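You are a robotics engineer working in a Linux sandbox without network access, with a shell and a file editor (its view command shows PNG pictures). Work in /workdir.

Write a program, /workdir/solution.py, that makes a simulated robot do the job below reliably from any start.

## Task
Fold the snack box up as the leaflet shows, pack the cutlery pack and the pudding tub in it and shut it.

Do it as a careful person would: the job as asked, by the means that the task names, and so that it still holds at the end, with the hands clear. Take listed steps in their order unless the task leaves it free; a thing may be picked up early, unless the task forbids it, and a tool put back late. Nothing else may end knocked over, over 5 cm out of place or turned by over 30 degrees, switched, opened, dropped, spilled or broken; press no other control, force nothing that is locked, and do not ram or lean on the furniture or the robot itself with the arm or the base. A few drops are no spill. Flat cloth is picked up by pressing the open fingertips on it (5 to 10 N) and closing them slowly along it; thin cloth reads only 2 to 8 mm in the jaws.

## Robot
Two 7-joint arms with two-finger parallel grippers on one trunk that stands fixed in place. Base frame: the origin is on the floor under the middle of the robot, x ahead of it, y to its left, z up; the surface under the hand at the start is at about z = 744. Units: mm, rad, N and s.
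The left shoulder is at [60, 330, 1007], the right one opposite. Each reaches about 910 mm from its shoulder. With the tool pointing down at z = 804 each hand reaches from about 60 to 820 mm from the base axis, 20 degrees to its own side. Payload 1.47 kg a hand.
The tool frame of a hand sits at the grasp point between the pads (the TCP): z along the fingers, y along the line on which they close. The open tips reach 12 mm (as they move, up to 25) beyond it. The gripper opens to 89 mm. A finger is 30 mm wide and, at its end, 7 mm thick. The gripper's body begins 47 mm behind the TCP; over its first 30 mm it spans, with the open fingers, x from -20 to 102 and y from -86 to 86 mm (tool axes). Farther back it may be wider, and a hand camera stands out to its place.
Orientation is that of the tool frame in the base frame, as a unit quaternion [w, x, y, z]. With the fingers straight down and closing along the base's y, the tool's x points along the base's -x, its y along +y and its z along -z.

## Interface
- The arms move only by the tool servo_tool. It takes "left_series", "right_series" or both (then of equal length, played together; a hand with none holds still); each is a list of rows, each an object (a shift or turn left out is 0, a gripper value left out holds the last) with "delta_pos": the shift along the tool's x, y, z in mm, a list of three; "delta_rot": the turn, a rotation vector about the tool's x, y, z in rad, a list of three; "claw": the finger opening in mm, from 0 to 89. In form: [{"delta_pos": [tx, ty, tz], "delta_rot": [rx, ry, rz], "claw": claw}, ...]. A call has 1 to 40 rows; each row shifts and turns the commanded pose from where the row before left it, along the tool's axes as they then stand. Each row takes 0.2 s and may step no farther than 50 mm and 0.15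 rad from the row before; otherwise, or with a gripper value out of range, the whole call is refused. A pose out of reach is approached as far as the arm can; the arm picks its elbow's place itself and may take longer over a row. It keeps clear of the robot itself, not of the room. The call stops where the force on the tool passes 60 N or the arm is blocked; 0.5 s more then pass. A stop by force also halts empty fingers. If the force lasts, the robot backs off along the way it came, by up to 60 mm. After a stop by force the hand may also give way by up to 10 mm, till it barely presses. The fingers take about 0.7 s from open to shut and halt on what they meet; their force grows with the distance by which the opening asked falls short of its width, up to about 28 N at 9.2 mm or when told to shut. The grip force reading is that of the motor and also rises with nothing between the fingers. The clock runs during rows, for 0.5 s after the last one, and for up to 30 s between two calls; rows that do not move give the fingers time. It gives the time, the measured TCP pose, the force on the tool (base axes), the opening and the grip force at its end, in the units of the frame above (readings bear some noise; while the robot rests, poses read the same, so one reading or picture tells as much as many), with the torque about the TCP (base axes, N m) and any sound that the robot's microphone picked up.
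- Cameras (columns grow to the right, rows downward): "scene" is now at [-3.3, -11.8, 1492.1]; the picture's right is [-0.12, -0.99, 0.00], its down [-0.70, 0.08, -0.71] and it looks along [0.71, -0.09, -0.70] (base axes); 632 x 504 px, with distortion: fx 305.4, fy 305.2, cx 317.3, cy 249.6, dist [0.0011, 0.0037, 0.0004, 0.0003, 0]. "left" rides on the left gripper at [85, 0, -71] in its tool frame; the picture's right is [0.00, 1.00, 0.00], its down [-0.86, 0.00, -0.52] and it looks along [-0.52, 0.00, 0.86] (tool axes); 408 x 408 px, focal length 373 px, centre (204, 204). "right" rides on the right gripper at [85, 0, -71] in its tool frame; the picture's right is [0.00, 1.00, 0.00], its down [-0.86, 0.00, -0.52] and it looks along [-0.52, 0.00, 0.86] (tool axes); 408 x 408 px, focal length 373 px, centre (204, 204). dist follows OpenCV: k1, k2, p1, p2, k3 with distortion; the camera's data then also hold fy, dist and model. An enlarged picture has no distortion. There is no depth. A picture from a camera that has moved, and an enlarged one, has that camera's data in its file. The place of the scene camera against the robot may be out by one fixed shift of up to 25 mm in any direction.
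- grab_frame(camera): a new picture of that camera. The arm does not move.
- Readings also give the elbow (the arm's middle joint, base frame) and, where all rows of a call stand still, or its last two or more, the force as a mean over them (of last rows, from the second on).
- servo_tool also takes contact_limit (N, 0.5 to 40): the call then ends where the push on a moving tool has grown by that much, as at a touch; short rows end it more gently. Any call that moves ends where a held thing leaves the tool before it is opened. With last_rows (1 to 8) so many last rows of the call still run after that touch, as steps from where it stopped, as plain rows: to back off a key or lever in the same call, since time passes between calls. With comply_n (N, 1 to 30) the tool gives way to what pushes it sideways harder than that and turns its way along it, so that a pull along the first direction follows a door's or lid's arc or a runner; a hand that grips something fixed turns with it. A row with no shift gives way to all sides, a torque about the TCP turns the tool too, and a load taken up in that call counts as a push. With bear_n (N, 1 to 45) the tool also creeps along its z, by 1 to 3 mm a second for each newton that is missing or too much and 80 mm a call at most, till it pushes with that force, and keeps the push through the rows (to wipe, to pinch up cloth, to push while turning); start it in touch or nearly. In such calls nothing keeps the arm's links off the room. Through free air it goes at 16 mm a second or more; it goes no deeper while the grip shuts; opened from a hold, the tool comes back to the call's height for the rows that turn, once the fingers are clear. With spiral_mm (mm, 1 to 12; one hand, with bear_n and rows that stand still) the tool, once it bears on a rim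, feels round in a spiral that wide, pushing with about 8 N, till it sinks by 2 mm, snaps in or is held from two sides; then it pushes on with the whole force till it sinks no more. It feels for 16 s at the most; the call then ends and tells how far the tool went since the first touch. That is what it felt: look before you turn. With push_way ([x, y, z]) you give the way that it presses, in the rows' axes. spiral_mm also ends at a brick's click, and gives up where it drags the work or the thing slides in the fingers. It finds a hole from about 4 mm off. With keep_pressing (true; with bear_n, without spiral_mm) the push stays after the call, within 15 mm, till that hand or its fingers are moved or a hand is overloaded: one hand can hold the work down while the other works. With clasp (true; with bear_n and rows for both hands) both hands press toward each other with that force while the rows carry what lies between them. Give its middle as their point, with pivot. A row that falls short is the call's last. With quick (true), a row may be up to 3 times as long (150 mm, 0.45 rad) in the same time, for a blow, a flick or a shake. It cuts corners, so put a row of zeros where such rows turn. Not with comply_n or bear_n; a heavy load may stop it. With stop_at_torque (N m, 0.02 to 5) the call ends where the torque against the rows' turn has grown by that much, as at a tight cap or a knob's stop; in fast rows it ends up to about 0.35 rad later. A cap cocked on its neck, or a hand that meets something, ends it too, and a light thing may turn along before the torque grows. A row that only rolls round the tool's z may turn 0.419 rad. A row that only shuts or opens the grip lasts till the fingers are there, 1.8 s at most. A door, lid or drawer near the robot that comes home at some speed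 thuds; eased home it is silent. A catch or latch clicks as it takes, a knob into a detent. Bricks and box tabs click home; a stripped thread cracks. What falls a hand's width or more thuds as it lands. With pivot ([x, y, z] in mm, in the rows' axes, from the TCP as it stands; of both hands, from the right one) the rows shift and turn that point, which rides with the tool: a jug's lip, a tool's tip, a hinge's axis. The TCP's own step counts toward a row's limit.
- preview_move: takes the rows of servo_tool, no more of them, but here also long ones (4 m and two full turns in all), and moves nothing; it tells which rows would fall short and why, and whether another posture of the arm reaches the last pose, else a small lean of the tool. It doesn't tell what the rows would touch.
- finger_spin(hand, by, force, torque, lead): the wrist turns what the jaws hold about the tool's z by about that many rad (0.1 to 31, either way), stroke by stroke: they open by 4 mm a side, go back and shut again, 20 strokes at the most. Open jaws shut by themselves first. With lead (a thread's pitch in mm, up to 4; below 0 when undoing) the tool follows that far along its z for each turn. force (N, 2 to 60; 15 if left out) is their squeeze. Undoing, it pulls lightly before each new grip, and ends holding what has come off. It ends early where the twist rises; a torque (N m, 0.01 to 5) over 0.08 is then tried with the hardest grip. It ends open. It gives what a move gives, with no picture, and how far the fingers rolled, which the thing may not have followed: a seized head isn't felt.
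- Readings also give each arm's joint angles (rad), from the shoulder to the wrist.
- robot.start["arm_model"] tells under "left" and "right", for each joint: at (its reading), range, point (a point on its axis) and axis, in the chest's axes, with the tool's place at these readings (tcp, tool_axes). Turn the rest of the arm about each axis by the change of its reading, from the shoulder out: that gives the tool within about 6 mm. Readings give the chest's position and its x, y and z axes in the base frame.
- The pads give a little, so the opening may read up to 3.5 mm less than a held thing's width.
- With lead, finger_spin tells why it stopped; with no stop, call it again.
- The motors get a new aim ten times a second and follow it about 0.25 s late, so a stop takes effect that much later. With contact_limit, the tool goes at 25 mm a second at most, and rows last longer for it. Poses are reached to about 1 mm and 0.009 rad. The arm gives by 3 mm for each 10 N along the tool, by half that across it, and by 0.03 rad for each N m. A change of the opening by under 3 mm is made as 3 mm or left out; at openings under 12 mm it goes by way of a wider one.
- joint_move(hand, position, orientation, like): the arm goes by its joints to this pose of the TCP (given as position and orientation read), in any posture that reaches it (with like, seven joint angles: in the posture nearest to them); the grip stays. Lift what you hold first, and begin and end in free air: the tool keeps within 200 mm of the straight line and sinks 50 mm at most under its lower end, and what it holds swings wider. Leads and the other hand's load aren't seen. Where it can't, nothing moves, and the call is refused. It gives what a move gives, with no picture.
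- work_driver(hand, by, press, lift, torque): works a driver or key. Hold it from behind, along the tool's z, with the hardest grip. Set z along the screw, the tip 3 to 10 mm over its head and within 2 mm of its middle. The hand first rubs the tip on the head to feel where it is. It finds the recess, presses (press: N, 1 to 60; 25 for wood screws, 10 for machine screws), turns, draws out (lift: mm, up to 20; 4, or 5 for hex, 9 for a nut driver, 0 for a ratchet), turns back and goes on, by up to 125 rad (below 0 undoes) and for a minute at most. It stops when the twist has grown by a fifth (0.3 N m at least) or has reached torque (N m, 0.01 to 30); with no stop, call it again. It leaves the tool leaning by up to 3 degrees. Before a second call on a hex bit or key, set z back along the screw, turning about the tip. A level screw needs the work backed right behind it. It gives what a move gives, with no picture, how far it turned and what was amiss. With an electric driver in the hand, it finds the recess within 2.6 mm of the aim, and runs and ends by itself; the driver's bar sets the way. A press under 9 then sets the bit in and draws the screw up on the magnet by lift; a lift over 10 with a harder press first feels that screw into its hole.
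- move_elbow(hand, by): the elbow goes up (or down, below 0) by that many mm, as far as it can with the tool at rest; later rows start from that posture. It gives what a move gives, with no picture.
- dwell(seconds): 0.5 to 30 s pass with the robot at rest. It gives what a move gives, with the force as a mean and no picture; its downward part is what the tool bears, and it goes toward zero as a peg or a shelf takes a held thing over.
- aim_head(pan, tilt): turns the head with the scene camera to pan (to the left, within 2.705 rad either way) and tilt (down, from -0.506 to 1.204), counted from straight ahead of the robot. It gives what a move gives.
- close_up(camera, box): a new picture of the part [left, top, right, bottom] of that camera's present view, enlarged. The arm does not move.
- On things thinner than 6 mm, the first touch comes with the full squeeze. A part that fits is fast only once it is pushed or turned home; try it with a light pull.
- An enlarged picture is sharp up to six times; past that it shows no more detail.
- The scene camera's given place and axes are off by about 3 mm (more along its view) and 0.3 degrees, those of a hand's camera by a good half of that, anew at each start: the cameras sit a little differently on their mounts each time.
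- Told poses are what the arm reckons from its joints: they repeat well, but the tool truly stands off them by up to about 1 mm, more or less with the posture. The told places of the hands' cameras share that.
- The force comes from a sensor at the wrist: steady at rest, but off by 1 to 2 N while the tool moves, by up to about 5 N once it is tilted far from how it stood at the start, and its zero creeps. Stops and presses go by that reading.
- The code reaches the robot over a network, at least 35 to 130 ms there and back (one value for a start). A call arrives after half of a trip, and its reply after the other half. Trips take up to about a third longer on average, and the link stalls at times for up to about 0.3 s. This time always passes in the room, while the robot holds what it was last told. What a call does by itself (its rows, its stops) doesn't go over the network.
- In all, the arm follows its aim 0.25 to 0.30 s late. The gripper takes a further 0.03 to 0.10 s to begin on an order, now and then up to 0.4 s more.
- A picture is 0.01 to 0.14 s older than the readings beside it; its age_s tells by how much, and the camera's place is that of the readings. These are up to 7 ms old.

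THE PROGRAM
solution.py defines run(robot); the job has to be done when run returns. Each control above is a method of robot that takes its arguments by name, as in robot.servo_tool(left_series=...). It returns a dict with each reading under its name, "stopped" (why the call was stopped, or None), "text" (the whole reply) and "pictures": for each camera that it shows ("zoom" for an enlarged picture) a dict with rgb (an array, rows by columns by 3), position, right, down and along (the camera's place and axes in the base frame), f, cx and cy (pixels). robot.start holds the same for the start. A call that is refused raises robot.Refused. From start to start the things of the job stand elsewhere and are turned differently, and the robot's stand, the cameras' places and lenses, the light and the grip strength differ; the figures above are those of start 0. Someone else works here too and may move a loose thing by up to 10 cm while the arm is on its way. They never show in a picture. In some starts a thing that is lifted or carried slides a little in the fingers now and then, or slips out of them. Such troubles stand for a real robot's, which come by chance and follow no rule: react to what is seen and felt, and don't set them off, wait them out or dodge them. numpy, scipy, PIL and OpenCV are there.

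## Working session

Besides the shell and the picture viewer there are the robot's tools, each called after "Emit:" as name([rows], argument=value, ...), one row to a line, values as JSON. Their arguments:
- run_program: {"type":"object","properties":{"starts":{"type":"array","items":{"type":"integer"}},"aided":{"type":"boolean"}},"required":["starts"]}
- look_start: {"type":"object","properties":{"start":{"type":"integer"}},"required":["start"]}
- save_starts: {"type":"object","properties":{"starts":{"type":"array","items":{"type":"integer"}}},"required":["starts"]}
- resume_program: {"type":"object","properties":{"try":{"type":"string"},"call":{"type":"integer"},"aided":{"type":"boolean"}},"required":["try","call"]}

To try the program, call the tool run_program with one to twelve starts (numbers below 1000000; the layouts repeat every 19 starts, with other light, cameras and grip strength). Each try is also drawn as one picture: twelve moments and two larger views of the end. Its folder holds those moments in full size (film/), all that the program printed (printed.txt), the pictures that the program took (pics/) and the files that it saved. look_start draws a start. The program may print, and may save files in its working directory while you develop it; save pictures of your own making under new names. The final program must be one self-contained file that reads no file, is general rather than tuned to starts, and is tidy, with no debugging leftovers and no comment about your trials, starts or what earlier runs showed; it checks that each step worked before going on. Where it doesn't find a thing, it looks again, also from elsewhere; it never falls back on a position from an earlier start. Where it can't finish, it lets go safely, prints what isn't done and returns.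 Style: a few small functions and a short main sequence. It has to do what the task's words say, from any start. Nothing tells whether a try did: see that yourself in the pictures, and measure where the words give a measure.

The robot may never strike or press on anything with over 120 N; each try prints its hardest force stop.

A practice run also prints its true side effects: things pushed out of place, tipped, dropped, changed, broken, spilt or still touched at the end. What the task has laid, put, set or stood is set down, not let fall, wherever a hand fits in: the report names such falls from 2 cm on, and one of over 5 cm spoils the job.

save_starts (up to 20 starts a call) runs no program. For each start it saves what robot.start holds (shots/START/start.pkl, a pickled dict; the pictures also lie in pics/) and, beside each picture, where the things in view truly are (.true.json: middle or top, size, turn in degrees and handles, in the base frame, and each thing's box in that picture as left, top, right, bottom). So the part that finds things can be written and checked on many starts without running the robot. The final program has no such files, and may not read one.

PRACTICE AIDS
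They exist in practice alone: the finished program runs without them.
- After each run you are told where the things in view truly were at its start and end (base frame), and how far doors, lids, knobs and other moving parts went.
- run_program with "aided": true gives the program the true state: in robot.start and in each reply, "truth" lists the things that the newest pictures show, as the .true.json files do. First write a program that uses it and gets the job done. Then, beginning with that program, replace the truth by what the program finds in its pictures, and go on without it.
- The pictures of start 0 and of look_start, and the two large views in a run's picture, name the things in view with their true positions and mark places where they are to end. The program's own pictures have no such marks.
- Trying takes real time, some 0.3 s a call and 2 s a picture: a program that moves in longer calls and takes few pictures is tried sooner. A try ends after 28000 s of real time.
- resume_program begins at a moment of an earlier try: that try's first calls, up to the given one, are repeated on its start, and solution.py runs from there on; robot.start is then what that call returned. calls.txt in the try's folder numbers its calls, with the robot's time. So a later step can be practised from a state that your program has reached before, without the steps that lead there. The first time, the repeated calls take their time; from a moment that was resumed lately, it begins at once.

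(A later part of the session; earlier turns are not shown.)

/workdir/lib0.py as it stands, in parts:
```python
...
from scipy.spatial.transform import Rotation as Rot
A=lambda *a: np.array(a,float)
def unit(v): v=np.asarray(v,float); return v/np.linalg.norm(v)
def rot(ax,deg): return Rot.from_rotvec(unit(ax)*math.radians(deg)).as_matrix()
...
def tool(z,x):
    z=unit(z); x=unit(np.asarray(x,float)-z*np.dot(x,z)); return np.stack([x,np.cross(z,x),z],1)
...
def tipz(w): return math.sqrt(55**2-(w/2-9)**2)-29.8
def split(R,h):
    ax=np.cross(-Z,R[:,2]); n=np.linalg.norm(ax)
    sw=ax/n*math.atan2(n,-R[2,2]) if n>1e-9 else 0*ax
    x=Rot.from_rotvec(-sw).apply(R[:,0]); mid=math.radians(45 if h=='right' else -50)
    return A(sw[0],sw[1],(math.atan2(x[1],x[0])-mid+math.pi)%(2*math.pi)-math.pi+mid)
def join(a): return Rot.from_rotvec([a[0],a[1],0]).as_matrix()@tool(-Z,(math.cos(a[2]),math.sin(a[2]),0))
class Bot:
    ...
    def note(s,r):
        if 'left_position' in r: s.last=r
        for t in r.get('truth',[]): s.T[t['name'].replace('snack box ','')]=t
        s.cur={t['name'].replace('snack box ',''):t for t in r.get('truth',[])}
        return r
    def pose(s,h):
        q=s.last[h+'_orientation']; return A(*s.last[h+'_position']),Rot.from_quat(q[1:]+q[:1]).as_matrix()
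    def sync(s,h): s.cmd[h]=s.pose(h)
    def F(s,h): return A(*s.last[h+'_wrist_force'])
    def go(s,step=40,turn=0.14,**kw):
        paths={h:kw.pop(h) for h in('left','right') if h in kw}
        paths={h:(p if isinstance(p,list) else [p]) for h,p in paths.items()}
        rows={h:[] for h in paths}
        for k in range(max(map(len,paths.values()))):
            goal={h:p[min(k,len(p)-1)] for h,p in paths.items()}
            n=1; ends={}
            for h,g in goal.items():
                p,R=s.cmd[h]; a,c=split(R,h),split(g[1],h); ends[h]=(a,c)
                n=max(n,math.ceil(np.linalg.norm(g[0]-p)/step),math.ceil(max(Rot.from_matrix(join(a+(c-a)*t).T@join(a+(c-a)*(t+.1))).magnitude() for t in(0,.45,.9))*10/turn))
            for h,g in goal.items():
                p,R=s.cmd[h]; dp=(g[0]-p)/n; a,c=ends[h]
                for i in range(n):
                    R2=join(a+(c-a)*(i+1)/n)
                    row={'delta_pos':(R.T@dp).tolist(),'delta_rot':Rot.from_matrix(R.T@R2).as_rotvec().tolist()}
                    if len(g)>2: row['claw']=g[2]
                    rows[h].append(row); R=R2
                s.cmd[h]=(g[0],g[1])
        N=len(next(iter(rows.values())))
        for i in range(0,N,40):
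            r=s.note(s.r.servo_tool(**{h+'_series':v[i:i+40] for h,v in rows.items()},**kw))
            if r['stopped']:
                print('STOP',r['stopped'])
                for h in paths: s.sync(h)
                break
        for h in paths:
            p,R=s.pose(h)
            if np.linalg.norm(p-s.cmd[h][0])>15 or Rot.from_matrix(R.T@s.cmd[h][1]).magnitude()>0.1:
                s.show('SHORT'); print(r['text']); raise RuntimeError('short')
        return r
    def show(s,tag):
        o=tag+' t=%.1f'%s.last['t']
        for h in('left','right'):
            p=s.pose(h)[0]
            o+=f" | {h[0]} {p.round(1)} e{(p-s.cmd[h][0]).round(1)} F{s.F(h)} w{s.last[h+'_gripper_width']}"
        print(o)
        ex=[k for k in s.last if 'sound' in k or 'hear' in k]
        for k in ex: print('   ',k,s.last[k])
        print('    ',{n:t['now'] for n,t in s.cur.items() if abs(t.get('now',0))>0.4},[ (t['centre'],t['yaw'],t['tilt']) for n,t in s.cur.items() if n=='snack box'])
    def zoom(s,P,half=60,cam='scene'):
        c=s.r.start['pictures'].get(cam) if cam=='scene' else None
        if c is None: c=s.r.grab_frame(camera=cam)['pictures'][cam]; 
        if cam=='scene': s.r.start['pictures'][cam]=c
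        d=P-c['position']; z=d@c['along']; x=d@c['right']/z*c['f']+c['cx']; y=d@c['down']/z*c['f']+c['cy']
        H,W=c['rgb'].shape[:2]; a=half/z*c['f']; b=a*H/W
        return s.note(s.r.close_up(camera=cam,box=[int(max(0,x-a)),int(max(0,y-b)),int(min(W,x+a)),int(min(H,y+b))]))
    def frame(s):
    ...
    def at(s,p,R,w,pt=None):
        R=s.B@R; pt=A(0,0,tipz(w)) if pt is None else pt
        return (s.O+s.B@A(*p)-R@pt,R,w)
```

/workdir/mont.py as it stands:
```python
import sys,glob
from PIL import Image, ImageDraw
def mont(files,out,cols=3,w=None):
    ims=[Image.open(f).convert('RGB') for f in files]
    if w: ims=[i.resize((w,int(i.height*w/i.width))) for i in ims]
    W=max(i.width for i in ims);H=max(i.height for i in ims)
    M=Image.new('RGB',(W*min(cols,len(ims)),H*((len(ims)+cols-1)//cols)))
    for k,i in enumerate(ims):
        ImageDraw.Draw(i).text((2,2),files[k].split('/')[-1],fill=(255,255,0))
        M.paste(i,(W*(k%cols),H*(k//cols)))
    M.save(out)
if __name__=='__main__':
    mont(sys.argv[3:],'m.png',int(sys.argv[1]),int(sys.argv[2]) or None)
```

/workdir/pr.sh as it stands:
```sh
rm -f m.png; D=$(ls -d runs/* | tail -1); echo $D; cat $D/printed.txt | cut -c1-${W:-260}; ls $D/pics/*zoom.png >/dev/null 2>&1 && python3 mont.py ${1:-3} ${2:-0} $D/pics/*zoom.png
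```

```bash
cd /workdir; sh pr.sh
```

```text
runs/006_start10
(array([ 489.7, -200.8,  738.4]), -92.42)
STOP stopped in row 11 (left hand): the force on the tool changed by as much as was asked; the commanded pose now lies on the row's line, as far along as the tool got
ltouch t=19.4 | l [ 492.8 -123.   768.1] e[0. 0. 0.] F[-0.7  0.8 -0.3] w0.0 | r [ 388.2 -237.   898.9] e[ 0.1 -0.5 -1.7] F[-0.2  0.   0. ] w88.8
     {} [([490.0, -201.0, 739.0], -92.0, 0)]
lpress t=20.3 | l [ 493.2 -123.4  767.7] e[ 0.4 -0.4  7.6] F[-4.9  5.1 11.3] w0.0 | r [ 387.9 -236.8  898.9] e[-0.2 -0.3 -1.7] F[-0.3  0.   0.1] w88.8
     {} [([490.0, -201.0, 739.0], -92.0, 0)]
STOP stopped in row 11 (right hand): the force on the tool changed by as much as was asked; the commanded pose now lies on the row's line, as far along as the tool got
rtouch t=24.6 | l [ 493.3 -123.2  768.1] e[ 0.5 -0.2  8. ] F[-0.9  1.5  0.2] w0.0 | r [ 402.8 -237.   753.1] e[0. 0. 0.] F[ 0.  -0.3 -0.1] w88.8
     {} [([490.0, -201.0, 739.0], -92.0, 0)]
z 0.16184495804839116
v-128 h-0.5 t=25.5 | l [ 493.3 -123.2  768.1] e[ 0.5 -0.2  8. ] F[-0.8  1.2 -0.1] w0.0 | r [ 404.  -238.   752.8] e[ 0.2 -0.8  0.1] F[-1.6 -0.2  2.5] w88.8
     {} [([490.0, -201.0, 739.0], -92.0, 0)]
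v-122 h-0.5 t=27.0 | l [ 493.3 -123.4  768.1] e[ 0.5 -0.4  8. ] F[-0.5  0.8 -0.1] w0.0 | r [ 409.7 -237.6  752.6] e[-0.1 -0.2 -0.1] F[-1.9 -0.1  3.2] w88.8
     {} [([490.0, -201.0, 739.0], -92.0, 0)]
v-120 h-0.5 t=28.1 | l [ 493.3 -123.4  768.1] e[ 0.5 -0.4  8. ] F[-0.5  0.9 -0.3] w0.0 | r [ 411.7 -237.8  752.8] e[-0.1 -0.3  0.1] F[-1.7 -0.2  2.3] w88.8
     {} [([490.0, -201.0, 739.0], -92.0, 0)]
v-119 h-0.5 t=28.9 | l [ 493.3 -123.4  768.1] e[ 0.5 -0.4  8. ] F[-0.4  1.   0. ] w0.0 | r [ 412.5 -237.7  752.4] e[-0.3 -0.1 -0.3] F[-2.6 -0.1  3.6] w88.8
     {} [([490.0, -201.0, 739.0], -92.0, 0)]
v-118 h-0.5 t=29.8 | l [ 493.3 -123.3  768.1] e[ 0.5 -0.3  8. ] F[-0.1  0.8 -0.4] w0.0 | r [ 413.  -237.9  752.4] e[-0.8 -0.3 -0.3] F[-3.2 -0.6  4.2] w88.8
     {} [([491.0, -201.0, 739.0], -92.0, 0)]
v-118 h1 t=30.7 | l [ 493.7 -123.2  767.9] e[ 0.9 -0.2  7.8] F[-0.4  1.   0. ] w0.0 | r [ 413.9 -238.1  753.2] e[ 0.1 -0.5 -1. ] F[-0.7 -0.5 -0.4] w88.8
     {} [([492.0, -201.0, 739.0], -92.0, 0)]
v-118 h3 t=31.6 | l [ 493.7 -123.2  767.9] e[ 0.9 -0.2  7.8] F[-0.2  0.9  0.2] w0.0 | r [ 414.2 -238.   755.6] e[ 0.4 -0.4 -0.6] F[ 0.  -0.2 -0.2] w88.8
     {'front wall': 0.9} [([492.0, -201.0, 739.0], -92.0, 0)]
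v-118 h6 t=32.7 | l [ 493.7 -123.2  767.9] e[ 0.9 -0.2  7.8] F[-0.2  0.9  0.2] w0.0 | r [ 414.5 -238.1  758.1] e[ 0.7 -0.5 -1.1] F[ 0.1 -0.1  0. ] w88.8
     {'front wall': 0.9} [([492.0, -201.0, 739.0], -92.0, 0)]
v-117.5 h10 t=34.1 | l [ 493.7 -123.2  767.9] e[ 0.9 -0.2  7.8] F[-0.1  0.9  0.1] w0.0 | r [ 414.8 -238.3  762.3] e[ 0.5 -0.7 -0.9] F[-0.4  0.   0.2] w88.8
     {'front wall': 0.9} [([492.0, -201.0, 739.0], -92.0, 0)]
v-116 h15 t=35.4 | l [ 493.6 -123.3  767.9] e[ 0.8 -0.3  7.8] F[-0.2  1.  -0.2] w0.0 | r [ 416.4 -238.5  768. ] e[ 0.6 -0.8 -0.2] F[-0.1  0.1  0. ] w88.8
     {'front wall': 0.9} [([492.0, -201.0, 739.0], -92.0, 0)]
v-112 h22 t=37.1 | l [ 493.6 -123.3  767.9] e[ 0.8 -0.3  7.8] F[-0.7  1.   0. ] w0.0 | r [ 420.8 -238.3  774.8] e[ 1.  -0.4 -0.4] F[-0.3  0.1  0. ] w88.8
     {'front wall': 0.9} [([492.0, -201.0, 739.0], -92.0, 0)]
v-105 h25 t=38.5 | l [ 493.6 -123.3  767.9] e[ 0.8 -0.3  7.8] F[-0.5  0.6  0.2] w0.0 | r [ 427.4 -238.6  777.8] e[ 0.6 -0.4 -0.4] F[-0.3  0.1 -0.1] w88.8
     {'front wall': 0.9} [([492.0, -201.0, 739.0], -92.0, 0)]
v-90 h25 t=40.0 | l [ 493.6 -123.3  767.9] e[ 0.8 -0.3  7.8] F[-0.4  0.9  0.2] w0.0 | r [ 442.6 -239.1  777.7] e[ 0.8 -0.3 -0.5] F[-0.2 -0.1  0.2] w88.8
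     {'front wall': 0.9} [([492.0, -201.0, 739.0], -92.0, 0)]
v-110 h25 t=41.5 | l [ 493.6 -123.3  767.9] e[ 0.8 -0.3  7.8] F[-0.3  1.  -0.1] w0.0 | r [ 422.7 -239.   777.9] e[ 0.9 -1.  -0.3] F[-0.2  0.1  0.1] w88.8
     {'front wall': 0.9} [([492.0, -201.0, 739.0], -92.0, 0)]
v-60 h30 t=44.4 | l [ 493.6 -123.2  767.9] e[ 0.8 -0.2  7.8] F[-0.7  1.1  0.4] w0.0 | r [ 473.  -240.9  782.5] e[ 1.2 -0.8 -0.7] F[0.3 0.  0. ] w88.8
     {'front wall': 0.9} [([492.0, -201.0, 739.0], -92.0, 0)]
v-100 h30 t=46.9 | l [ 493.6 -123.3  767.9] e[ 0.8 -0.3  7.8] F[-0.4  0.9  0.3] w0.0 | r [ 432.9 -238.7  782. ] e[ 1.1 -0.3 -1.2] F[ 0.   0.3 -0.1] w88.8
     {'front wall': 0.9} [([492.0, -201.0, 739.0], -92.0, 0)]
v-45 h35 t=50.0 | l [ 493.6 -123.2  767.9] e[ 0.8 -0.2  7.8] F[-0.4  0.8 -0.2] w0.0 | r [ 488.3 -241.8  787.1] e[ 1.6 -1.1 -1.1] F[-0.2  0.3 -0.1] w88.8
     {'front wall': 0.9} [([492.0, -201.0, 739.0], -92.0, 0)]
v-100 h35 t=53.0 | l [ 493.6 -123.3  767.9] e[ 0.8 -0.3  7.8] F[-0.4  0.4 -0.3] w0.0 | r [ 432.8 -238.7  787.3] e[ 1.  -0.3 -0.9] F[-0.6  0.2 -0.4] w88.8
     {'front wall': 0.8} [([492.0, -201.0, 739.0], -92.0, 0)]
v-30 h30 t=56.7 | l [ 493.6 -123.2  767.9] e[ 0.8 -0.2  7.8] F[-0.5  0.8 -0.3] w0.0 | r [ 503.1 -242.   781.8] e[ 1.4 -0.7 -1.4] F[-0.4  0.   0.1] w88.8
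     {'front wall': 0.8} [([492.0, -201.0, 739.0], -92.0, 0)]
v-90 h40 t=60.0 | l [ 493.6 -123.2  767.9] e[ 0.8 -0.2  7.8] F[-0.3  0.8 -0.2] w0.0 | r [ 441.7 -239.   791.4] e[-0.1 -0.2 -1.8] F[0.1 0.  0. ] w88.8
     {'front wall': 0.8} [([492.0, -201.0, 739.0], -92.0, 0)]
```

```bash
cd /workdir; python3 - <<'E'
s=open('lib0.py').read()
s=s.replace("A=lambda","_L=open('log.txt','w')\ndef print(*a): _L.write(' '.join(map(str,a))+'\\n'); _L.flush()\nA=lambda",1)
s=s.replace("for h in paths: s.sync(h)","for h in s.cmd: s.sync(h)").replace("print('STOP',r['stopped'])","print('STOP',r['stopped'][:90])")
old=s[s.index("    def show"):s.index("    def zoom")]
new='''    def show(s,tag,hs='lr'):
        o=tag; B=getattr(s,'B',np.eye(3)); f=lambda v:','.join('%.1f'%x for x in v)
        for h in('left','right'):
            if h[0] in hs: o+=f" |{h[0]} e{f(B.T@(s.pose(h)[0]-s.cmd[h][0]))} F{f(B.T@s.F(h))} w{s.last[h+'_gripper_width']}"
        for k in s.last:
            if 'sound' in k or 'hear' in k: o+=f' {k}:{s.last[k]}'
        o+=' | '+' '.join(''.join(w[0] for w in n.split()).upper()+'=%.0f'%t['now'] for n,t in sorted(s.cur.items()) if abs(t.get('now',0))>0.9)
        t=s.cur.get('snack box')
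        if t and hasattr(s,'O'): o+=' box %s %d %d'%(','.join('%.0f'%x for x in B.T@(t['centre']-s.O)),t['yaw'],t['tilt'])
        print(o)
'''
s=s.replace(old,new)
open('lib0.py','w').write(s)
E
sed -i 's/cat $D\/printed.txt/cat $D\/printed.txt $D\/log.txt/' pr.sh
cat lib0.py - > solution.py <<'E'
def run(robot):
    b=Bot(robot); b.z0=738.4
    print(b.frame())
    H=rot(Y,-25)@tool(-Z,-X)
    b.go(right=b.at((40,-100,150),tool(-Z,X),89))
    b.go(left=b.at((-80,0,100),H,0,A(13,0,24)))
    b.go(left=b.at((-80,0,10),H,0,A(13,0,24)))
    b.go(left=b.at((-80,0,-10),H,0,A(13,0,24)),step=3); b.show('lpress')
    R=rot(X,3)@tool(-Z,X)
    pt=A(0,44.4,tipz(88.8))
    b.go(right=b.at((40,-128,10),R,89,pt))
    z=0.2
    for v,h in((-128,-.5),(-120,-.5),(-118,-.5),(-116,-.5),(-116,1),(-116,3),(-116,6),(-115.5,10),(-114,15),(-110,22),(-105,25)):
        b.go(right=b.at((40,v,z+h),R,89,pt),step=2); b.show(f'v{v} h{h}')
    b.zoom(b.O,300)
    for v,h in((-90,25),(-110,20),(-60,30),(-100,30),(-45,35),(-100,35),(-30,30),(-90,40)):
        b.go(right=b.at((40,v,z+h),R,89,pt),step=5); b.show(f'v{v} h{h}')
    b.note(robot.dwell(seconds=10)); b.show('dwell')
    b.zoom(b.O,300)
E
```

```text
(no output)
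```

Emit:
run_program(starts=[10], aided=true)

```text
start 10: the program ran to its end; ended at 67 s after 27 calls; force stops 0; side effects: snack box is still touched; picture: runs/007_start10/film.png
truly, at the start (base frame, mm): snack box middle [490.0, -201.0, 739.0], turned -92.0 degrees; cutlery pack middle [656.0, 57.0, 755.0], turned 11.0 degrees; snack box inside top [494.0, -201.0, 740.0], turned -92.0 degrees; pudding tub middle [751.0, 156.0, 764.0], turned -77.0 degrees; snack box right outer wall middle [484.0, -333.0, 739.0], turned to -0.0 degrees (shut 90.0, open 0.0); snack box right back ear middle [572.0, -329.0, 739.0], turned to 0.0 degrees (shut 90.0, open 0.0); snack box right wall top middle [483.0, -366.0, 739.0], turned to -0.0 degrees (shut 90.0, open 0.0); snack box back wall middle [579.0, -205.0, 739.0], turned to -0.0 degrees (shut 90.0, open 0.0); snack box right inner wall middle [481.0, -399.0, 739.0], turned to 0.0 degrees (shut 90.0, open 0.0); snack box right front ear middle [397.0, -321.0, 739.0], turned to -0.0 degrees (shut 90.0, open 0.0); snack box right lid wing middle [664.0, -324.0, 739.0], turned to 0.0 degrees (shut 90.0, open 0.0); snack box front wall middle [401.0, -197.0, 739.0], turned to 0.0 degrees (shut 90.0, open 0.0); snack box lid middle [668.0, -209.0, 739.0], turned to 0.0 degrees (shut 90.0, open 0.0); snack box left inner wall middle [498.0, -3.0, 739.0], turned to 0.0 degrees (shut 90.0, open 0.0); snack box left back ear middle [583.0, -80.0, 739.0], turned to 0.0 degrees (shut 90.0, open 0.0); snack box left outer wall middle [496.0, -69.0, 739.0], turned to -0.0 degrees (shut 90.0, open 0.0)
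truly, at the end (base frame, mm): snack box middle [492.0, -202.0, 739.0], turned -92.0 degrees; cutlery pack middle [656.0, 57.0, 755.0], turned 11.0 degrees; snack box inside top [496.0, -203.0, 740.0], turned -92.0 degrees; pudding tub middle [751.0, 156.0, 764.0], turned -77.0 degrees; snack box left outer wall middle [497.0, -71.0, 739.0], turned to 0.0 degrees (shut 90.0, open 0.0); snack box front wall middle [403.0, -199.0, 739.0], turned to 0.5 degrees (shut 90.0, open 0.0); snack box left wall top middle [499.0, -37.0, 739.0], turned to -0.0 degrees (shut 90.0, open 0.0); snack box left front ear middle [409.0, -75.0, 739.0], turned to 0.0 degrees (shut 90.0, open 0.0); snack box left back ear middle [585.0, -81.0, 739.0], turned to 0.0 degrees (shut 90.0, open 0.0); snack box right front ear middle [400.0, -323.0, 739.0], turned to 0.0 degrees (shut 90.0, open 0.0); snack box right outer wall middle [487.0, -334.0, 739.0], turned to -0.0 degrees (shut 90.0, open 0.0); snack box back wall middle [582.0, -206.0, 739.0], turned to 0.0 degrees (shut 90.0, open 0.0); snack box left inner wall middle [500.0, -4.0, 739.0], turned to -0.0 degrees (shut 90.0, open 0.0); snack box right wall top middle [486.0, -368.0, 739.0], turned to 0.0 degrees (shut 90.0, open 0.0); snack box right inner wall middle [485.0, -400.0, 739.0], turned to -0.0 degrees (shut 90.0, open 0.0); snack box left lid wing middle [676.0, -93.0, 739.0], turned to 0.0 degrees (shut 90.0, open 0.0)
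truly, parts that move: snack box right outer wall turns from 90 (shut) to 0 (open) degrees: -0 at the start, -0 to -0 on the way, -0 at the end; snack box right back ear turns from 90 (shut) to 0 (open) degrees: 0 at the start, 0 to 0 on the way, 0 at the end; snack box right wall top turns from 90 (shut) to 0 (open) degrees: -0 at the start, -0 to -0 on the way, 0 at the end; snack box back wall turns from 90 (shut) to 0 (open) degrees: -0 at the start, -0 to -0 on the way, 0 at the end; snack box right inner wall turns from 90 (shut) to 0 (open) degrees: 0 at the start, 0 to 0 on the way, -0 at the end; snack box right front ear turns from 90 (shut) to 0 (open) degrees: -0 at the start, -0 to -0 on the way, 0 at the end; snack box right lid wing turns from 90 (shut) to 0 (open) degrees: 0 at the start, 0 to 0 on the way, 0 at the end; snack box front wall turns from 90 (shut) to 0 (open) degrees: 0 at the start, 0 to 3.5 on the way, 0.5 at the end
```

```bash
cd /workdir; sh pr.sh
```

```text
runs/007_start10
(array([ 489.7, -200.8,  738.4]), -92.42)
lpress |l e1.3,0.6,12.0 F-6.4,-7.5,17.6 w0.0 |r e0.7,-0.6,-1.6 F-0.1,0.1,0.3 w88.8 |  box 1,1,1 -92 0
v-128 h-0.5 |l e1.4,0.7,12.0 F-6.0,-7.6,17.4 w0.0 |r e0.0,-0.1,-0.0 F0.4,0.0,2.6 w88.8 |  box 1,1,1 -92 0
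v-120 h-0.5 |l e1.4,0.7,12.0 F-5.6,-7.0,17.5 w0.0 |r e0.4,-0.3,-0.1 F-0.2,-1.8,2.9 w88.8 |  box 1,1,1 -92 0
v-118 h-0.5 |l e1.4,0.7,12.0 F-5.8,-6.9,17.3 w0.0 |r e0.3,-1.3,-0.2 F-0.1,-2.9,5.3 w89.2 |  box 1,1,1 -92 0
v-116 h-0.5 |l e1.4,0.8,12.0 F-5.3,-6.8,17.0 w0.0 |r e0.3,-2.5,-0.4 F-0.3,-4.9,4.5 w89.2 |  box 1,1,1 -92 0
v-116 h1 |l e1.5,1.1,12.0 F-5.3,-6.3,17.3 w0.0 |r e0.7,-2.0,-1.6 F1.0,-3.1,2.3 w88.8 |  box 1,1,1 -92 0
v-116 h3 |l e1.6,1.1,12.0 F-5.3,-6.1,16.8 w0.0 |r e0.9,-1.5,-2.4 F1.2,-2.8,0.1 w88.8 | FW=1 box 1,2,1 -92 0
v-116 h6 |l e1.7,1.2,12.0 F-5.2,-6.1,17.0 w0.0 |r e0.9,-1.6,-2.5 F1.8,-1.8,-0.3 w88.8 | FW=4 box 1,2,1 -92 0
v-115.5 h10 |l e1.6,1.4,12.0 F-4.9,-5.8,17.2 w0.0 |r e-0.0,0.1,-1.3 F0.1,-0.2,-0.1 w88.8 |  box 1,2,1 -92 0
v-114 h15 |l e1.7,1.4,12.0 F-4.8,-5.7,16.5 w0.0 |r e0.0,-0.3,-1.4 F0.3,-0.1,0.2 w88.8 |  box 1,2,1 -92 0
v-110 h22 |l e1.7,1.4,12.0 F-5.0,-5.8,17.1 w0.0 |r e0.0,0.1,-1.1 F0.1,-0.3,0.0 w88.8 |  box 1,2,1 -92 0
v-105 h25 |l e1.7,1.4,12.0 F-4.8,-5.6,16.5 w0.0 |r e0.7,-0.2,-1.6 F0.0,-0.1,0.0 w88.8 |  box 1,2,1 -92 0
v-90 h25 |l e1.7,1.5,12.0 F-4.8,-5.7,16.9 w0.0 |r e0.1,0.1,-2.0 F-0.3,0.1,0.2 w88.8 |  box 1,2,1 -92 0
v-110 h20 |l e1.7,1.5,12.0 F-4.6,-5.5,16.4 w0.0 |r e0.8,-0.1,-1.6 F0.0,-0.4,-0.1 w88.8 |  box 1,2,1 -92 0
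v-60 h30 |l e1.8,1.5,12.0 F-4.4,-5.3,16.6 w0.0 |r e-0.2,-0.1,-1.6 F-0.2,-0.1,0.1 w88.8 |  box 1,2,1 -92 0
v-100 h30 |l e1.8,1.6,12.0 F-4.6,-5.1,16.3 w0.0 |r e-0.5,0.7,-1.5 F-0.1,-0.0,-0.2 w88.8 |  box 1,2,1 -92 0
v-45 h35 |l e1.8,1.6,12.0 F-3.8,-4.9,16.3 w0.0 |r e-0.0,0.4,-1.1 F0.3,0.0,0.1 w88.8 |  box 1,2,1 -92 0
v-100 h35 |l e1.9,1.6,12.0 F-4.3,-5.0,16.5 w0.0 |r e0.1,0.3,-1.9 F-0.1,0.1,0.3 w88.8 |  box 1,2,1 -92 0
v-30 h30 |l e1.9,2.0,12.1 F-4.3,-5.1,16.5 w0.0 |r e0.0,-0.8,-2.2 F0.2,0.1,0.0 w88.8 |  box 1,2,1 -92 0
v-90 h40 |l e1.9,2.0,12.1 F-4.1,-4.7,16.0 w0.0 |r e0.1,-0.7,-2.2 F0.3,0.0,-0.3 w88.8 |  box 1,2,1 -92 0
dwell |l e2.0,2.2,12.1 F-3.6,-4.9,16.2 w0.0 |r e0.0,-0.5,-2.3 F0.4,0.0,-0.1 w88.8 |  box 1,2,1 -92 0
```

```bash
cd /workdir; cat lib0.py - > solution.py <<'E'
def run(robot):
    b=Bot(robot); b.z0=738.4
    print(b.frame())
    H=rot(Y,-25)@tool(-Z,-X)
    b.go(right=b.at((40,-100,150),tool(-Z,X),89),left=b.at((-200,0,150),H,0,A(13,0,24)))
    b.go(left=b.at((-80,0,10),H,0,A(13,0,24)))
    b.go(left=b.at((-82,-1,-10),H,0,A(13,0,24)),step=3); b.show('lpress')
    R=lambda a:rot(X,a)@tool(-Z,X)
    pt=A(0,44.4,tipz(88.8))
    b.go(right=b.at((40,-128,10),R(4),89,pt))
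    z=0.8
    b.go(right=[b.at((40,v,z+h),R(a),89,pt) for v,h,a in((-126,0,4),(-114,0,4))],step=4); b.show('push')
    b.go(right=[b.at((40,v,z+h),R(a),89,pt) for v,h,a in((-113,5,12),(-112,11,20),(-111,17,28))],step=10); b.show('lift')
    print(b.last['text'])
    for v,h in((-105,22),(-90,25),(-110,20),(-60,30),(-100,30),(-45,35),(-100,35),(-30,30),(-90,40)):
        b.go(right=b.at((40,v,z+h),R(28),89,pt),step=10); b.show(f'v{v} h{h}')
    b.note(robot.dwell(seconds=10)); b.show('dwell')
    b.zoom(b.O,300)
E
```

```text
(no output)
```

Emit:
run_program(starts=[10], aided=true)

```text
start 10: the program ran to its end; ended at 43 s after 17 calls; force stops 0; side effects: snack box is still touched; picture: runs/008_start10/film.png
truly, at the start (base frame, mm): snack box middle [490.0, -201.0, 739.0], turned -92.0 degrees; cutlery pack middle [656.0, 57.0, 755.0], turned 11.0 degrees; snack box inside top [494.0, -201.0, 740.0], turned -92.0 degrees; pudding tub middle [751.0, 156.0, 764.0], turned -77.0 degrees; snack box right outer wall middle [484.0, -333.0, 739.0], turned to -0.0 degrees (shut 90.0, open 0.0); snack box right back ear middle [572.0, -329.0, 739.0], turned to 0.0 degrees (shut 90.0, open 0.0); snack box right wall top middle [483.0, -366.0, 739.0], turned to -0.0 degrees (shut 90.0, open 0.0); snack box back wall middle [579.0, -205.0, 739.0], turned to -0.0 degrees (shut 90.0, open 0.0); snack box right inner wall middle [481.0, -399.0, 739.0], turned to 0.0 degrees (shut 90.0, open 0.0); snack box right front ear middle [397.0, -321.0, 739.0], turned to -0.0 degrees (shut 90.0, open 0.0); snack box right lid wing middle [664.0, -324.0, 739.0], turned to 0.0 degrees (shut 90.0, open 0.0); snack box front wall middle [401.0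, -197.0, 739.0], turned to 0.0 degrees (shut 90.0, open 0.0); snack box lid middle [668.0, -209.0, 739.0], turned to 0.0 degrees (shut 90.0, open 0.0); snack box left inner wall middle [498.0, -3.0, 739.0], turned to 0.0 degrees (shut 90.0, open 0.0); snack box left back ear middle [583.0, -80.0, 739.0], turned to 0.0 degrees (shut 90.0, open 0.0); snack box left outer wall middle [496.0, -69.0, 739.0], turned to -0.0 degrees (shut 90.0, open 0.0)
truly, at the end (base frame, mm): snack box middle [496.0, -202.0, 739.0], turned -91.0 degrees; cutlery pack middle [656.0, 57.0, 755.0], turned 11.0 degrees; snack box inside top [500.0, -202.0, 740.0], turned -91.0 degrees; pudding tub middle [751.0, 156.0, 764.0], turned -77.0 degrees; snack box left outer wall middle [498.0, -70.0, 739.0], turned to 0.0 degrees (shut 90.0, open 0.0); snack box front wall middle [406.0, -200.0, 739.0], turned to 0.5 degrees (shut 90.0, open 0.0); snack box left wall top middle [498.0, -36.0, 739.0], turned to 0.0 degrees (shut 90.0, open 0.0); snack box left front ear middle [410.0, -76.0, 739.0], turned to 0.0 degrees (shut 90.0, open 0.0); snack box left back ear middle [586.0, -79.0, 739.0], turned to 0.0 degrees (shut 90.0, open 0.0); snack box right front ear middle [406.0, -325.0, 739.0], turned to 0.0 degrees (shut 90.0, open 0.0); snack box left inner wall middle [499.0, -4.0, 739.0], turned to -0.0 degrees (shut 90.0, open 0.0); snack box back wall middle [585.0, -203.0, 739.0], turned to 0.0 degrees (shut 90.0, open 0.0); snack box right outer wall middle [493.0, -334.0, 739.0], turned to -0.0 degrees (shut 90.0, open 0.0); snack box left lid wing middle [677.0, -89.0, 739.0], turned to 0.0 degrees (shut 90.0, open 0.0); snack box right back ear middle [582.0, -328.0, 739.0], turned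 to 0.0 degrees (shut 90.0, open 0.0); snack box lid middle [674.0, -205.0, 739.0], turned to -0.0 degrees (shut 90.0, open 0.0)
truly, parts that move: snack box right outer wall turns from 90 (shut) to 0 (open) degrees: -0 at the start, -0 to -0 on the way, -0 at the end; snack box right back ear turns from 90 (shut) to 0 (open) degrees: 0 at the start, 0 to 0 on the way, 0 at the end; snack box right wall top turns from 90 (shut) to 0 (open) degrees: -0 at the start, -0 to -0 on the way, 0 at the end; snack box back wall turns from 90 (shut) to 0 (open) degrees: -0 at the start, -0 to -0 on the way, 0 at the end; snack box right inner wall turns from 90 (shut) to 0 (open) degrees: 0 at the start, 0 to 0 on the way, -0 at the end; snack box right front ear turns from 90 (shut) to 0 (open) degrees: -0 at the start, -0 to -0 on the way, 0 at the end; snack box right lid wing turns from 90 (shut) to 0 (open) degrees: 0 at the start, 0 to 0 on the way, 0 at the end; snack box front wall turns from 90 (shut) to 0 (open) degrees: 0 at the start, 0 to 0.5 on the way, 0.5 at the end
```

```bash
cd /workdir; sh pr.sh
```

```text
runs/008_start10
(array([ 489.7, -200.8,  738.4]), -92.42)
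lpress |l e1.6,0.8,11.9 F-6.1,-7.0,17.8 w0.0 |r e0.1,-0.0,-1.4 F0.1,0.1,0.1 w88.8 |  box 0,0,1 -92 0
push |l e1.6,1.4,12.1 F-4.9,-5.3,16.8 w0.0 |r e0.7,-3.3,-1.2 F1.1,-5.7,2.5 w88.8 |  box 0,2,1 -92 0
lift |l e1.8,3.3,11.9 F-3.2,-3.2,15.1 w0.0 |r e0.4,0.5,-1.4 F0.0,-0.3,0.0 w88.8 |  box 1,6,1 -91 0
t: 16.9
left_position: [495.3, -122.4, 767.5]
left_orientation: [0.154, 0.705, 0.675, -0.157]
left_wrist_force: [-3.1, 3.3, 15.1]
left_ft_torque: [-0.05, -0.01, 0.05]
left_gripper_width: 0.0
left_grasp_force: 22.3
left_joint angles: [0.709, 0.661, 0.049, 1.806, 0.703, 0.476, 1.669]
left_elbow: [226.9, 184.0, 1206.0]
right_position: [411.0, -237.9, 786.5]
right_orientation: [0.169, -0.671, 0.7, -0.176]
right_wrist_force: [-0.3, 0.0, 0.0]
right_ft_torque: [0.01, -0.04, 0.01]
right_gripper_width: 88.8
right_grasp_force: 0.0
right_joint angles: [1.723, 0.567, -1.602, 2.847, -1.112, -0.475, 3.053]
right_elbow: [87.9, -167.9, 1255.1]
right joints allow a turn about the tool's z of: [1.571, -6.283]
chest position: [-0.3, 0.1, 1007.0]
chest axes: [[1.0, 0.0, 0.0003], [0.0, 1.0, -0.0002], [-0.0003, 0.0002, 1.0]]
head pan, tilt: [-0.134, 0.888]
v-105 h22 |l e1.8,3.4,11.9 F-4.6,-3.5,16.2 w0.0 |r e0.2,0.5,-0.8 F0.3,0.4,0.2 w88.8 |  box 1,6,1 -91 0
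v-90 h25 |l e1.8,3.4,11.9 F-3.6,-3.2,15.5 w0.0 |r e0.0,0.1,-1.5 F0.2,-0.1,-0.4 w88.8 |  box 1,6,1 -91 0
v-110 h20 |l e1.8,3.4,11.9 F-4.2,-3.5,15.6 w0.0 |r e0.1,-0.4,-1.1 F0.1,-0.2,-0.2 w88.8 |  box 1,6,1 -91 0
v-60 h30 |l e1.8,3.4,11.9 F-4.1,-3.7,15.6 w0.0 |r e-0.2,-0.4,-1.0 F-0.2,0.1,-0.3 w88.8 |  box 1,6,1 -91 0
v-100 h30 |l e1.9,3.4,11.9 F-3.7,-3.3,15.3 w0.0 |r e0.3,-0.7,-0.9 F0.1,0.3,-0.2 w88.8 |  box 1,6,1 -91 0
v-45 h35 |l e1.9,3.4,11.9 F-3.4,-3.1,15.1 w0.0 |r e0.0,-0.1,-1.0 F-0.2,-0.2,-0.2 w88.8 |  box 1,6,1 -91 0
v-100 h35 |l e1.9,3.4,11.9 F-4.1,-3.6,15.8 w0.0 |r e0.5,-0.6,-1.1 F0.2,-0.2,-0.4 w88.8 |  box 1,6,1 -91 0
v-30 h30 |l e1.9,3.5,11.9 F-3.9,-3.4,16.1 w0.0 |r e0.1,-1.1,-1.5 F0.3,-0.1,-0.1 w88.8 |  box 1,6,1 -91 0
v-90 h40 |l e1.9,3.5,11.9 F-3.8,-3.2,15.1 w0.0 |r e0.5,-1.0,-1.9 F0.3,0.5,0.1 w88.8 |  box 1,6,1 -91 0
dwell |l e2.0,3.5,11.9 F-3.5,-2.8,15.4 w0.0 |r e0.2,-0.8,-1.9 F-0.0,0.5,-0.1 w88.8 |  box 1,6,1 -91 0
```

```bash
cd /workdir; cat lib0.py - > solution.py <<'E'
def run(robot):
    b=Bot(robot); b.z0=738.4
    print(b.frame())
    H=tool(-Z,-X)
    b.go(right=b.at((240,0,100),tool(-Z,-Y),0),left=b.at((-60,0,100),H,0))
    b.note(robot.grab_frame(camera='scene'))
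    b.go(left=b.at((-60,0,10),H,0))
    b.go(left=b.at((-60,0,-12),H,0),step=3); b.show('lpress')
    V=[('out',a,d) for a in(0,4,10,25) for d in(3,7)]+[('in',a,d) for a in(2,6,10) for d in(3,7)]+[('side',a,5) for a in(0,3)]
    for kind,a,d in V:
        b.frame()
        R=rot(Y,a)@tool(-Z,-Y if kind!='side' else -X)
        w=89 if kind=='in' else 0
        pt={'out':A(0,7,tipz(0)),'in':A(0,-44.4,tipz(88.8)),'side':A(15,0,tipz(0))}[kind]
        if kind!='side' and (R@Y)[0]>0: pt[1]*=-1
        z=math.sin(math.radians(a))*{'out':14,'in':7,'side':30}[kind]
        if kind=='out' and a>0: pass
        b.go(right=b.at((238,0,25),R,w,pt)); b.go(right=b.at((236,0,z+4),R,w,pt),step=10)
        z-=(b.pose('right')[0]-b.cmd['right'][0])[2]+.5
        print(kind,a,d)
        b.go(right=[b.at((u,0,z),R,w,pt) for u in(234,228.6-d)],step=4); b.show(' push','r')
        for h in(5,12,25):
            b.go(right=b.at((228.6-d-h*h/100,0,z+h),R,w,pt),step=7); b.show(' h%d'%h,'r')
        b.go(right=b.at((240,0,z+h),R,w,pt),step=15); b.show(' free','r')
        if any(abs(t.get('now',0))>.5 for t in b.cur.values()):
            R=tool(-Z,R[:,0])
            b.go(right=[b.at(p,R,0) for p in((250,0,40),(210,0,40),(210,0,0),(210,0,0),(210,0,20))],step=15);b.show(' flat','r')
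E
```

```text
(no output)
```

Emit:
run_program(starts=[10], aided=true)

```text
start 10: the program ran to its end; ended at 143 s after 116 calls; force stops 0; side effects: snack box is still touched; picture: runs/009_start10/film.png
truly, at the start (base frame, mm): snack box middle [490.0, -201.0, 739.0], turned -92.0 degrees; cutlery pack middle [656.0, 57.0, 755.0], turned 11.0 degrees; snack box inside top [494.0, -201.0, 740.0], turned -92.0 degrees; pudding tub middle [751.0, 156.0, 764.0], turned -77.0 degrees; snack box right outer wall middle [484.0, -333.0, 739.0], turned to -0.0 degrees (shut 90.0, open 0.0); snack box right back ear middle [572.0, -329.0, 739.0], turned to 0.0 degrees (shut 90.0, open 0.0); snack box right wall top middle [483.0, -366.0, 739.0], turned to -0.0 degrees (shut 90.0, open 0.0); snack box back wall middle [579.0, -205.0, 739.0], turned to -0.0 degrees (shut 90.0, open 0.0); snack box right inner wall middle [481.0, -399.0, 739.0], turned to 0.0 degrees (shut 90.0, open 0.0); snack box right front ear middle [397.0, -321.0, 739.0], turned to -0.0 degrees (shut 90.0, open 0.0); snack box right lid wing middle [664.0, -324.0, 739.0], turned to 0.0 degrees (shut 90.0, open 0.0); snack box front wall middle [401.0, -197.0, 739.0], turned to 0.0 degrees (shut 90.0, open 0.0); snack box lid middle [668.0, -209.0, 739.0], turned to 0.0 degrees (shut 90.0, open 0.0); snack box left inner wall middle [498.0, -3.0, 739.0], turned to 0.0 degrees (shut 90.0, open 0.0); snack box left back ear middle [583.0, -80.0, 739.0], turned to 0.0 degrees (shut 90.0, open 0.0); snack box left outer wall middle [496.0, -69.0, 739.0], turned to -0.0 degrees (shut 90.0, open 0.0)
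truly, at the end (base frame, mm): snack box middle [492.0, -201.0, 739.0], turned -93.0 degrees; cutlery pack middle [656.0, 57.0, 755.0], turned 11.0 degrees; snack box inside top [496.0, -201.0, 740.0], turned -93.0 degrees; pudding tub middle [751.0, 156.0, 764.0], turned -77.0 degrees; snack box right inner wall middle [483.0, -399.0, 739.0], turned to -0.2 degrees (shut 90.0, open 0.0); snack box left outer wall middle [498.0, -69.0, 739.0], turned to 0.0 degrees (shut 90.0, open 0.0); snack box right wall top middle [485.0, -366.0, 740.0], turned to -0.4 degrees (shut 90.0, open 0.0); snack box back wall middle [582.0, -205.0, 739.0], turned to 0.0 degrees (shut 90.0, open 0.0); snack box left wall top middle [499.0, -36.0, 739.0], turned to 0.0 degrees (shut 90.0, open 0.0); snack box front wall middle [403.0, -197.0, 739.0], turned to 0.0 degrees (shut 90.0, open 0.0); snack box left back ear middle [585.0, -81.0, 739.0], turned to 0.0 degrees (shut 90.0, open 0.0); snack box left front ear middle [410.0, -73.0, 739.0], turned to 0.0 degrees (shut 90.0, open 0.0); snack box right outer wall middle [486.0, -333.0, 739.0], turned to 0.4 degrees (shut 90.0, open 0.0); snack box left inner wall middle [501.0, -3.0, 739.0], turned to -0.0 degrees (shut 90.0, open 0.0); snack box right front ear middle [399.0, -322.0, 739.0], turned to 0.0 degrees (shut 90.0, open 0.0); snack box right back ear middle [574.0, -329.0, 739.0], turned to 0.0 degrees (shut 90.0, open 0.0)
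truly, parts that move: snack box right outer wall turns from 90 (shut) to 0 (open) degrees: -0 at the start, -0 to 1.5 on the way, 0.4 at the end; snack box right back ear turns from 90 (shut) to 0 (open) degrees: 0 at the start, 0 to 0 on the way, 0 at the end; snack box right wall top turns from 90 (shut) to 0 (open) degrees: -0 at the start, -0.4 to 11.3 on the way, -0.4 at the end; snack box back wall turns from 90 (shut) to 0 (open) degrees: -0 at the start, -0 to -0 on the way, 0 at the end; snack box right inner wall turns from 90 (shut) to 0 (open) degrees: 0 at the start, -0.2 to 13.5 on the way, -0.2 at the end; snack box right front ear turns from 90 (shut) to 0 (open) degrees: -0 at the start, -0 to -0 on the way, 0 at the end; snack box right lid wing turns from 90 (shut) to 0 (open) degrees: 0 at the start, 0 to 0 on the way, 0 at the end; snack box front wall turns from 90 (shut) to 0 (open) degrees: 0 at the start, 0 to 0 on the way, 0 at the end
```

```bash
cd /workdir; sh pr.sh
```

```text
runs/009_start10
(array([ 489.7, -200.8,  738.4]), -92.42)
lpress |l e1.3,1.0,12.8 F-6.3,-6.9,18.8 w0.0 |r e-0.8,-0.4,-1.3 F0.1,-0.2,0.1 w0.0 |  box 0,0,1 -92 0
out 0 3
 push |r e0.6,0.5,0.9 F2.2,-0.2,4.2 w0.0 |  box -0,-0,1 -92 0
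 h5 |r e-0.7,-0.6,-0.9 F0.3,-0.1,-0.2 w0.0 |  box -0,-0,1 -92 0
 h12 |r e-0.8,-0.2,-1.1 F0.2,-0.3,0.0 w0.0 |  box -0,-0,1 -92 0
 h25 |r e-1.2,-1.0,-0.5 F0.1,0.0,-0.3 w0.0 |  box 1,-0,1 -92 0
 free |r e-0.8,-0.6,-0.9 F0.1,-0.2,0.1 w0.0 |  box 1,1,1 -92 0
out 0 7
 push |r e0.2,0.3,1.3 F3.1,-0.3,4.4 w0.0 |  box 0,0,1 -92 0
 h5 |r e-1.0,-0.4,-0.9 F-0.1,-0.2,0.0 w0.0 |  box 0,0,1 -92 0
 h12 |r e-0.8,-0.5,-1.2 F-0.3,-0.3,0.2 w0.0 |  box 0,0,1 -92 0
 h25 |r e-1.0,-0.9,-1.2 F0.4,-0.1,-0.2 w0.0 |  box 0,0,1 -92 0
 free |r e-0.8,-0.7,-1.3 F-0.3,-0.1,0.2 w0.0 |  box 0,0,1 -92 0
out 4 3
 push |r e-0.2,-0.3,0.4 F2.3,0.0,3.0 w0.0 |  box 0,0,1 -92 0
 h5 |r e-0.9,-0.9,-1.1 F0.1,0.1,0.1 w0.0 |  box 0,0,1 -92 0
 h12 |r e-1.1,-0.6,-1.2 F0.1,-0.1,0.0 w0.0 |  box 0,0,1 -92 0
 h25 |r e-1.8,-0.7,-1.1 F-0.1,-0.2,0.2 w0.0 |  box 0,0,1 -92 0
 free |r e-0.2,-0.7,-0.8 F-0.1,0.1,0.1 w0.0 |  box 0,0,1 -92 0
out 4 7
 push |r e-0.1,-0.1,0.4 F2.4,-1.5,4.0 w0.0 |  box 0,0,1 -92 0
 h5 |r e-1.0,-0.4,-1.2 F0.0,-0.1,0.1 w0.0 |  box 0,0,1 -92 0
 h12 |r e-1.4,-1.2,-0.9 F0.0,-0.2,-0.2 w0.0 |  box 0,0,1 -92 0
 h25 |r e-1.6,-0.4,-0.5 F0.1,-0.5,-0.2 w0.0 |  box 0,0,1 -92 0
 free |r e-1.3,-0.1,-0.8 F0.1,-0.3,0.3 w0.0 |  box 0,0,1 -92 0
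out 10 3
 push |r e-1.7,-0.1,-0.7 F0.2,-0.2,0.0 w0.0 |  box 0,0,1 -92 0
 h5 |r e-1.4,-0.3,-0.8 F0.1,-0.2,0.0 w0.0 |  box 0,0,1 -92 0
 h12 |r e-1.4,-0.1,-1.2 F0.1,0.1,0.2 w0.0 |  box 0,0,1 -92 0
 h25 |r e-1.7,-1.2,-1.4 F0.2,0.1,0.2 w0.0 |  box 0,0,1 -93 0
 free |r e-1.6,-0.9,-1.5 F-0.1,-0.1,0.1 w0.0 |  box 0,0,1 -93 0
out 10 7
 push |r e-1.4,-0.1,-0.2 F2.3,-0.6,2.7 w0.0 |  box -0,0,1 -93 0
 h5 |r e-1.8,-0.7,-1.1 F0.2,-0.1,0.0 w0.0 |  box -0,0,1 -93 0
 h12 |r e-2.2,-0.2,-0.4 F0.1,-0.3,0.5 w0.0 |  box -0,0,1 -93 0
 h25 |r e-1.6,-1.1,-0.9 F0.1,-0.1,0.1 w0.0 |  box -0,0,1 -93 0
 free |r e-1.5,-1.0,-1.3 F-0.2,-0.1,0.2 w0.0 |  box -0,0,1 -93 0
out 25 3
 push |r e-1.8,0.1,-0.9 F0.1,-0.1,0.0 w0.0 |  box 0,0,1 -93 0
 h5 |r e-1.6,-0.4,-1.6 F0.2,-0.1,0.2 w0.0 |  box 0,0,1 -93 0
 h12 |r e-1.9,-0.5,-1.5 F0.3,-0.2,-0.1 w0.0 |  box 0,0,1 -93 0
 h25 |r e-1.6,-0.5,-1.4 F0.1,-0.2,0.2 w0.0 |  box 0,0,1 -93 0
 free |r e-1.5,-0.2,-1.3 F0.1,-0.2,0.1 w0.0 |  box 0,0,1 -93 0
out 25 7
 push |r e-1.4,-0.2,-0.8 F0.3,-0.1,0.4 w0.0 |  box -0,-0,1 -93 0
 h5 |r e-1.1,-0.5,-1.4 F0.3,-0.1,0.3 w0.0 |  box -0,-0,1 -93 0
 h12 |r e-1.5,-0.5,-0.9 F-0.1,-0.1,-0.2 w0.0 |  box -0,-0,1 -93 0
 h25 |r e-1.3,-0.9,-1.1 F0.0,-0.1,0.2 w0.0 |  box -0,-0,1 -93 0
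 free |r e-1.7,-0.3,-1.5 F0.1,-0.1,0.4 w0.0 |  box -0,-0,1 -93 0
in 2 3
 push |r e0.8,0.4,-0.1 F3.0,-0.1,2.9 w88.8 |  box -0,-0,1 -93 0
 h5 |r e-1.2,-0.3,-1.5 F-0.1,-0.2,0.0 w88.8 |  box -0,-0,1 -93 0
 h12 |r e-1.6,-0.3,-0.8 F-0.3,-0.2,-0.2 w88.8 |  box -0,-0,1 -93 0
 h25 |r e-1.4,-0.5,-1.1 F-0.0,0.3,-0.3 w88.8 |  box -0,-0,1 -93 0
 free |r e-1.2,-0.6,-1.0 F0.1,0.0,-0.2 w88.8 |  box -0,-0,1 -93 0
in 2 7
 push |r e-0.0,0.2,1.0 F2.2,-0.0,3.7 w88.8 |  box -0,-0,1 -93 0
 h5 |r e-1.3,-0.8,-0.8 F0.0,-0.2,0.1 w88.8 |  box -0,-0,1 -93 0
 h12 |r e-1.1,-0.6,-0.5 F-0.1,0.1,0.1 w88.8 |  box -0,-0,1 -93 0
 h25 |r e-0.3,-0.9,-0.6 F0.0,-0.1,0.0 w88.8 |  box -0,-0,1 -93 0
 free |r e-1.0,-0.7,-1.1 F0.2,0.2,-0.2 w88.8 |  box -0,-0,1 -93 0
in 6 3
 push |r e0.4,-0.1,0.6 F3.1,-0.3,1.8 w88.8 |  box -0,-0,1 -93 0
 h5 |r e-1.4,-0.4,-1.1 F0.1,0.4,0.7 w88.8 |  box -0,-0,1 -93 0
 h12 |r e-1.2,-0.0,-0.7 F-0.1,-0.0,0.2 w88.8 |  box -0,-0,1 -93 0
 h25 |r e-1.3,-0.7,-1.0 F0.1,-0.5,0.1 w88.8 |  box -0,-0,1 -93 0
 free |r e-1.0,-0.4,-1.3 F-0.2,-0.4,-0.1 w88.8 |  box -0,-0,1 -93 0
in 6 7
 push |r e-0.5,0.0,0.7 F1.5,0.6,2.3 w88.8 |  box -0,-0,1 -93 0
 h5 |r e-2.0,-0.6,-1.3 F0.2,-0.1,-0.1 w88.8 |  box -0,-0,1 -93 0
 h12 |r e-1.8,-0.8,-0.8 F0.0,0.0,-0.3 w88.8 |  box -0,-0,1 -93 0
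 h25 |r e-1.8,-0.2,-0.5 F0.0,-0.3,0.1 w88.8 |  box -0,-0,1 -93 0
 free |r e-1.2,-0.8,-1.0 F-0.2,-0.1,-0.1 w88.8 |  box -0,-0,1 -93 0
in 10 3
 push |r e-0.9,-0.2,0.6 F2.0,-0.2,2.5 w88.8 |  box -0,-0,1 -93 0
 h5 |r e-2.1,-0.5,-1.3 F-0.2,-0.2,0.0 w88.8 |  box -0,-0,1 -93 0
 h12 |r e-1.9,-0.8,-0.8 F-0.1,-0.0,0.0 w88.8 |  box -0,-0,1 -93 0
 h25 |r e-1.4,0.0,-0.9 F-0.2,-0.1,0.0 w88.8 |  box -0,-0,1 -93 0
 free |r e-1.8,-0.1,-0.9 F0.0,-0.3,-0.2 w88.8 |  box -0,-0,1 -93 0
in 10 7
 push |r e-1.7,0.1,0.7 F1.1,0.7,2.5 w88.8 |  box 1,-0,1 -93 0
 h5 |r e-1.8,-0.5,-1.2 F0.3,-0.3,0.1 w88.8 |  box 1,-0,1 -93 0
 h12 |r e-2.1,-0.6,-1.2 F0.1,-0.3,0.0 w88.8 |  box 1,-0,1 -93 0
 h25 |r e-1.6,0.1,-0.2 F0.4,-0.3,0.5 w88.8 |  box 1,-0,1 -93 0
 free |r e-1.6,-0.8,-0.7 F-0.1,-0.2,-0.1 w88.8 |  box 1,1,1 -93 0
side 0 5
 push |r e4.3,-0.6,-0.5 F8.9,-1.1,2.4 w0.0 |  box 0,0,1 -93 0
 h5 |r e4.1,-0.6,-1.1 F10.1,-0.5,0.5 w0.0 | ROW=2 box 0,0,1 -93 0
 h12 |r e4.4,-0.4,-0.6 F9.8,-0.9,1.3 w0.0 | RIW=6 RWT=5 box -1,0,1 -93 0
 h25 |r e3.7,0.0,0.4 F8.9,0.0,3.1 w0.0 | RIW=13 RWT=11 box -2,0,1 -93 0
 free |r e-2.3,-0.4,-0.6 F-0.2,-0.2,0.0 w0.0 |  box -2,0,1 -93 0
side 3 5
 push |r e4.3,-0.1,-0.2 F8.8,-0.4,1.5 w0.0 |  box -0,-0,1 -93 0
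 h5 |r e3.8,-0.3,-0.4 F9.5,0.6,0.7 w0.0 | RIW=2 RWT=2 box -0,-0,1 -93 0
 h12 |r e4.0,0.2,-0.1 F9.0,0.4,1.2 w0.0 | RIW=6 RWT=5 box -0,-0,1 -93 0
 h25 |r e4.1,0.1,0.6 F9.4,-0.7,3.9 w0.0 | RIW=14 RWT=11 box -0,-0,1 -93 0
 free |r e-1.8,-0.3,-0.9 F-0.2,-0.2,0.1 w0.0 |  box -0,-0,1 -93 0
```

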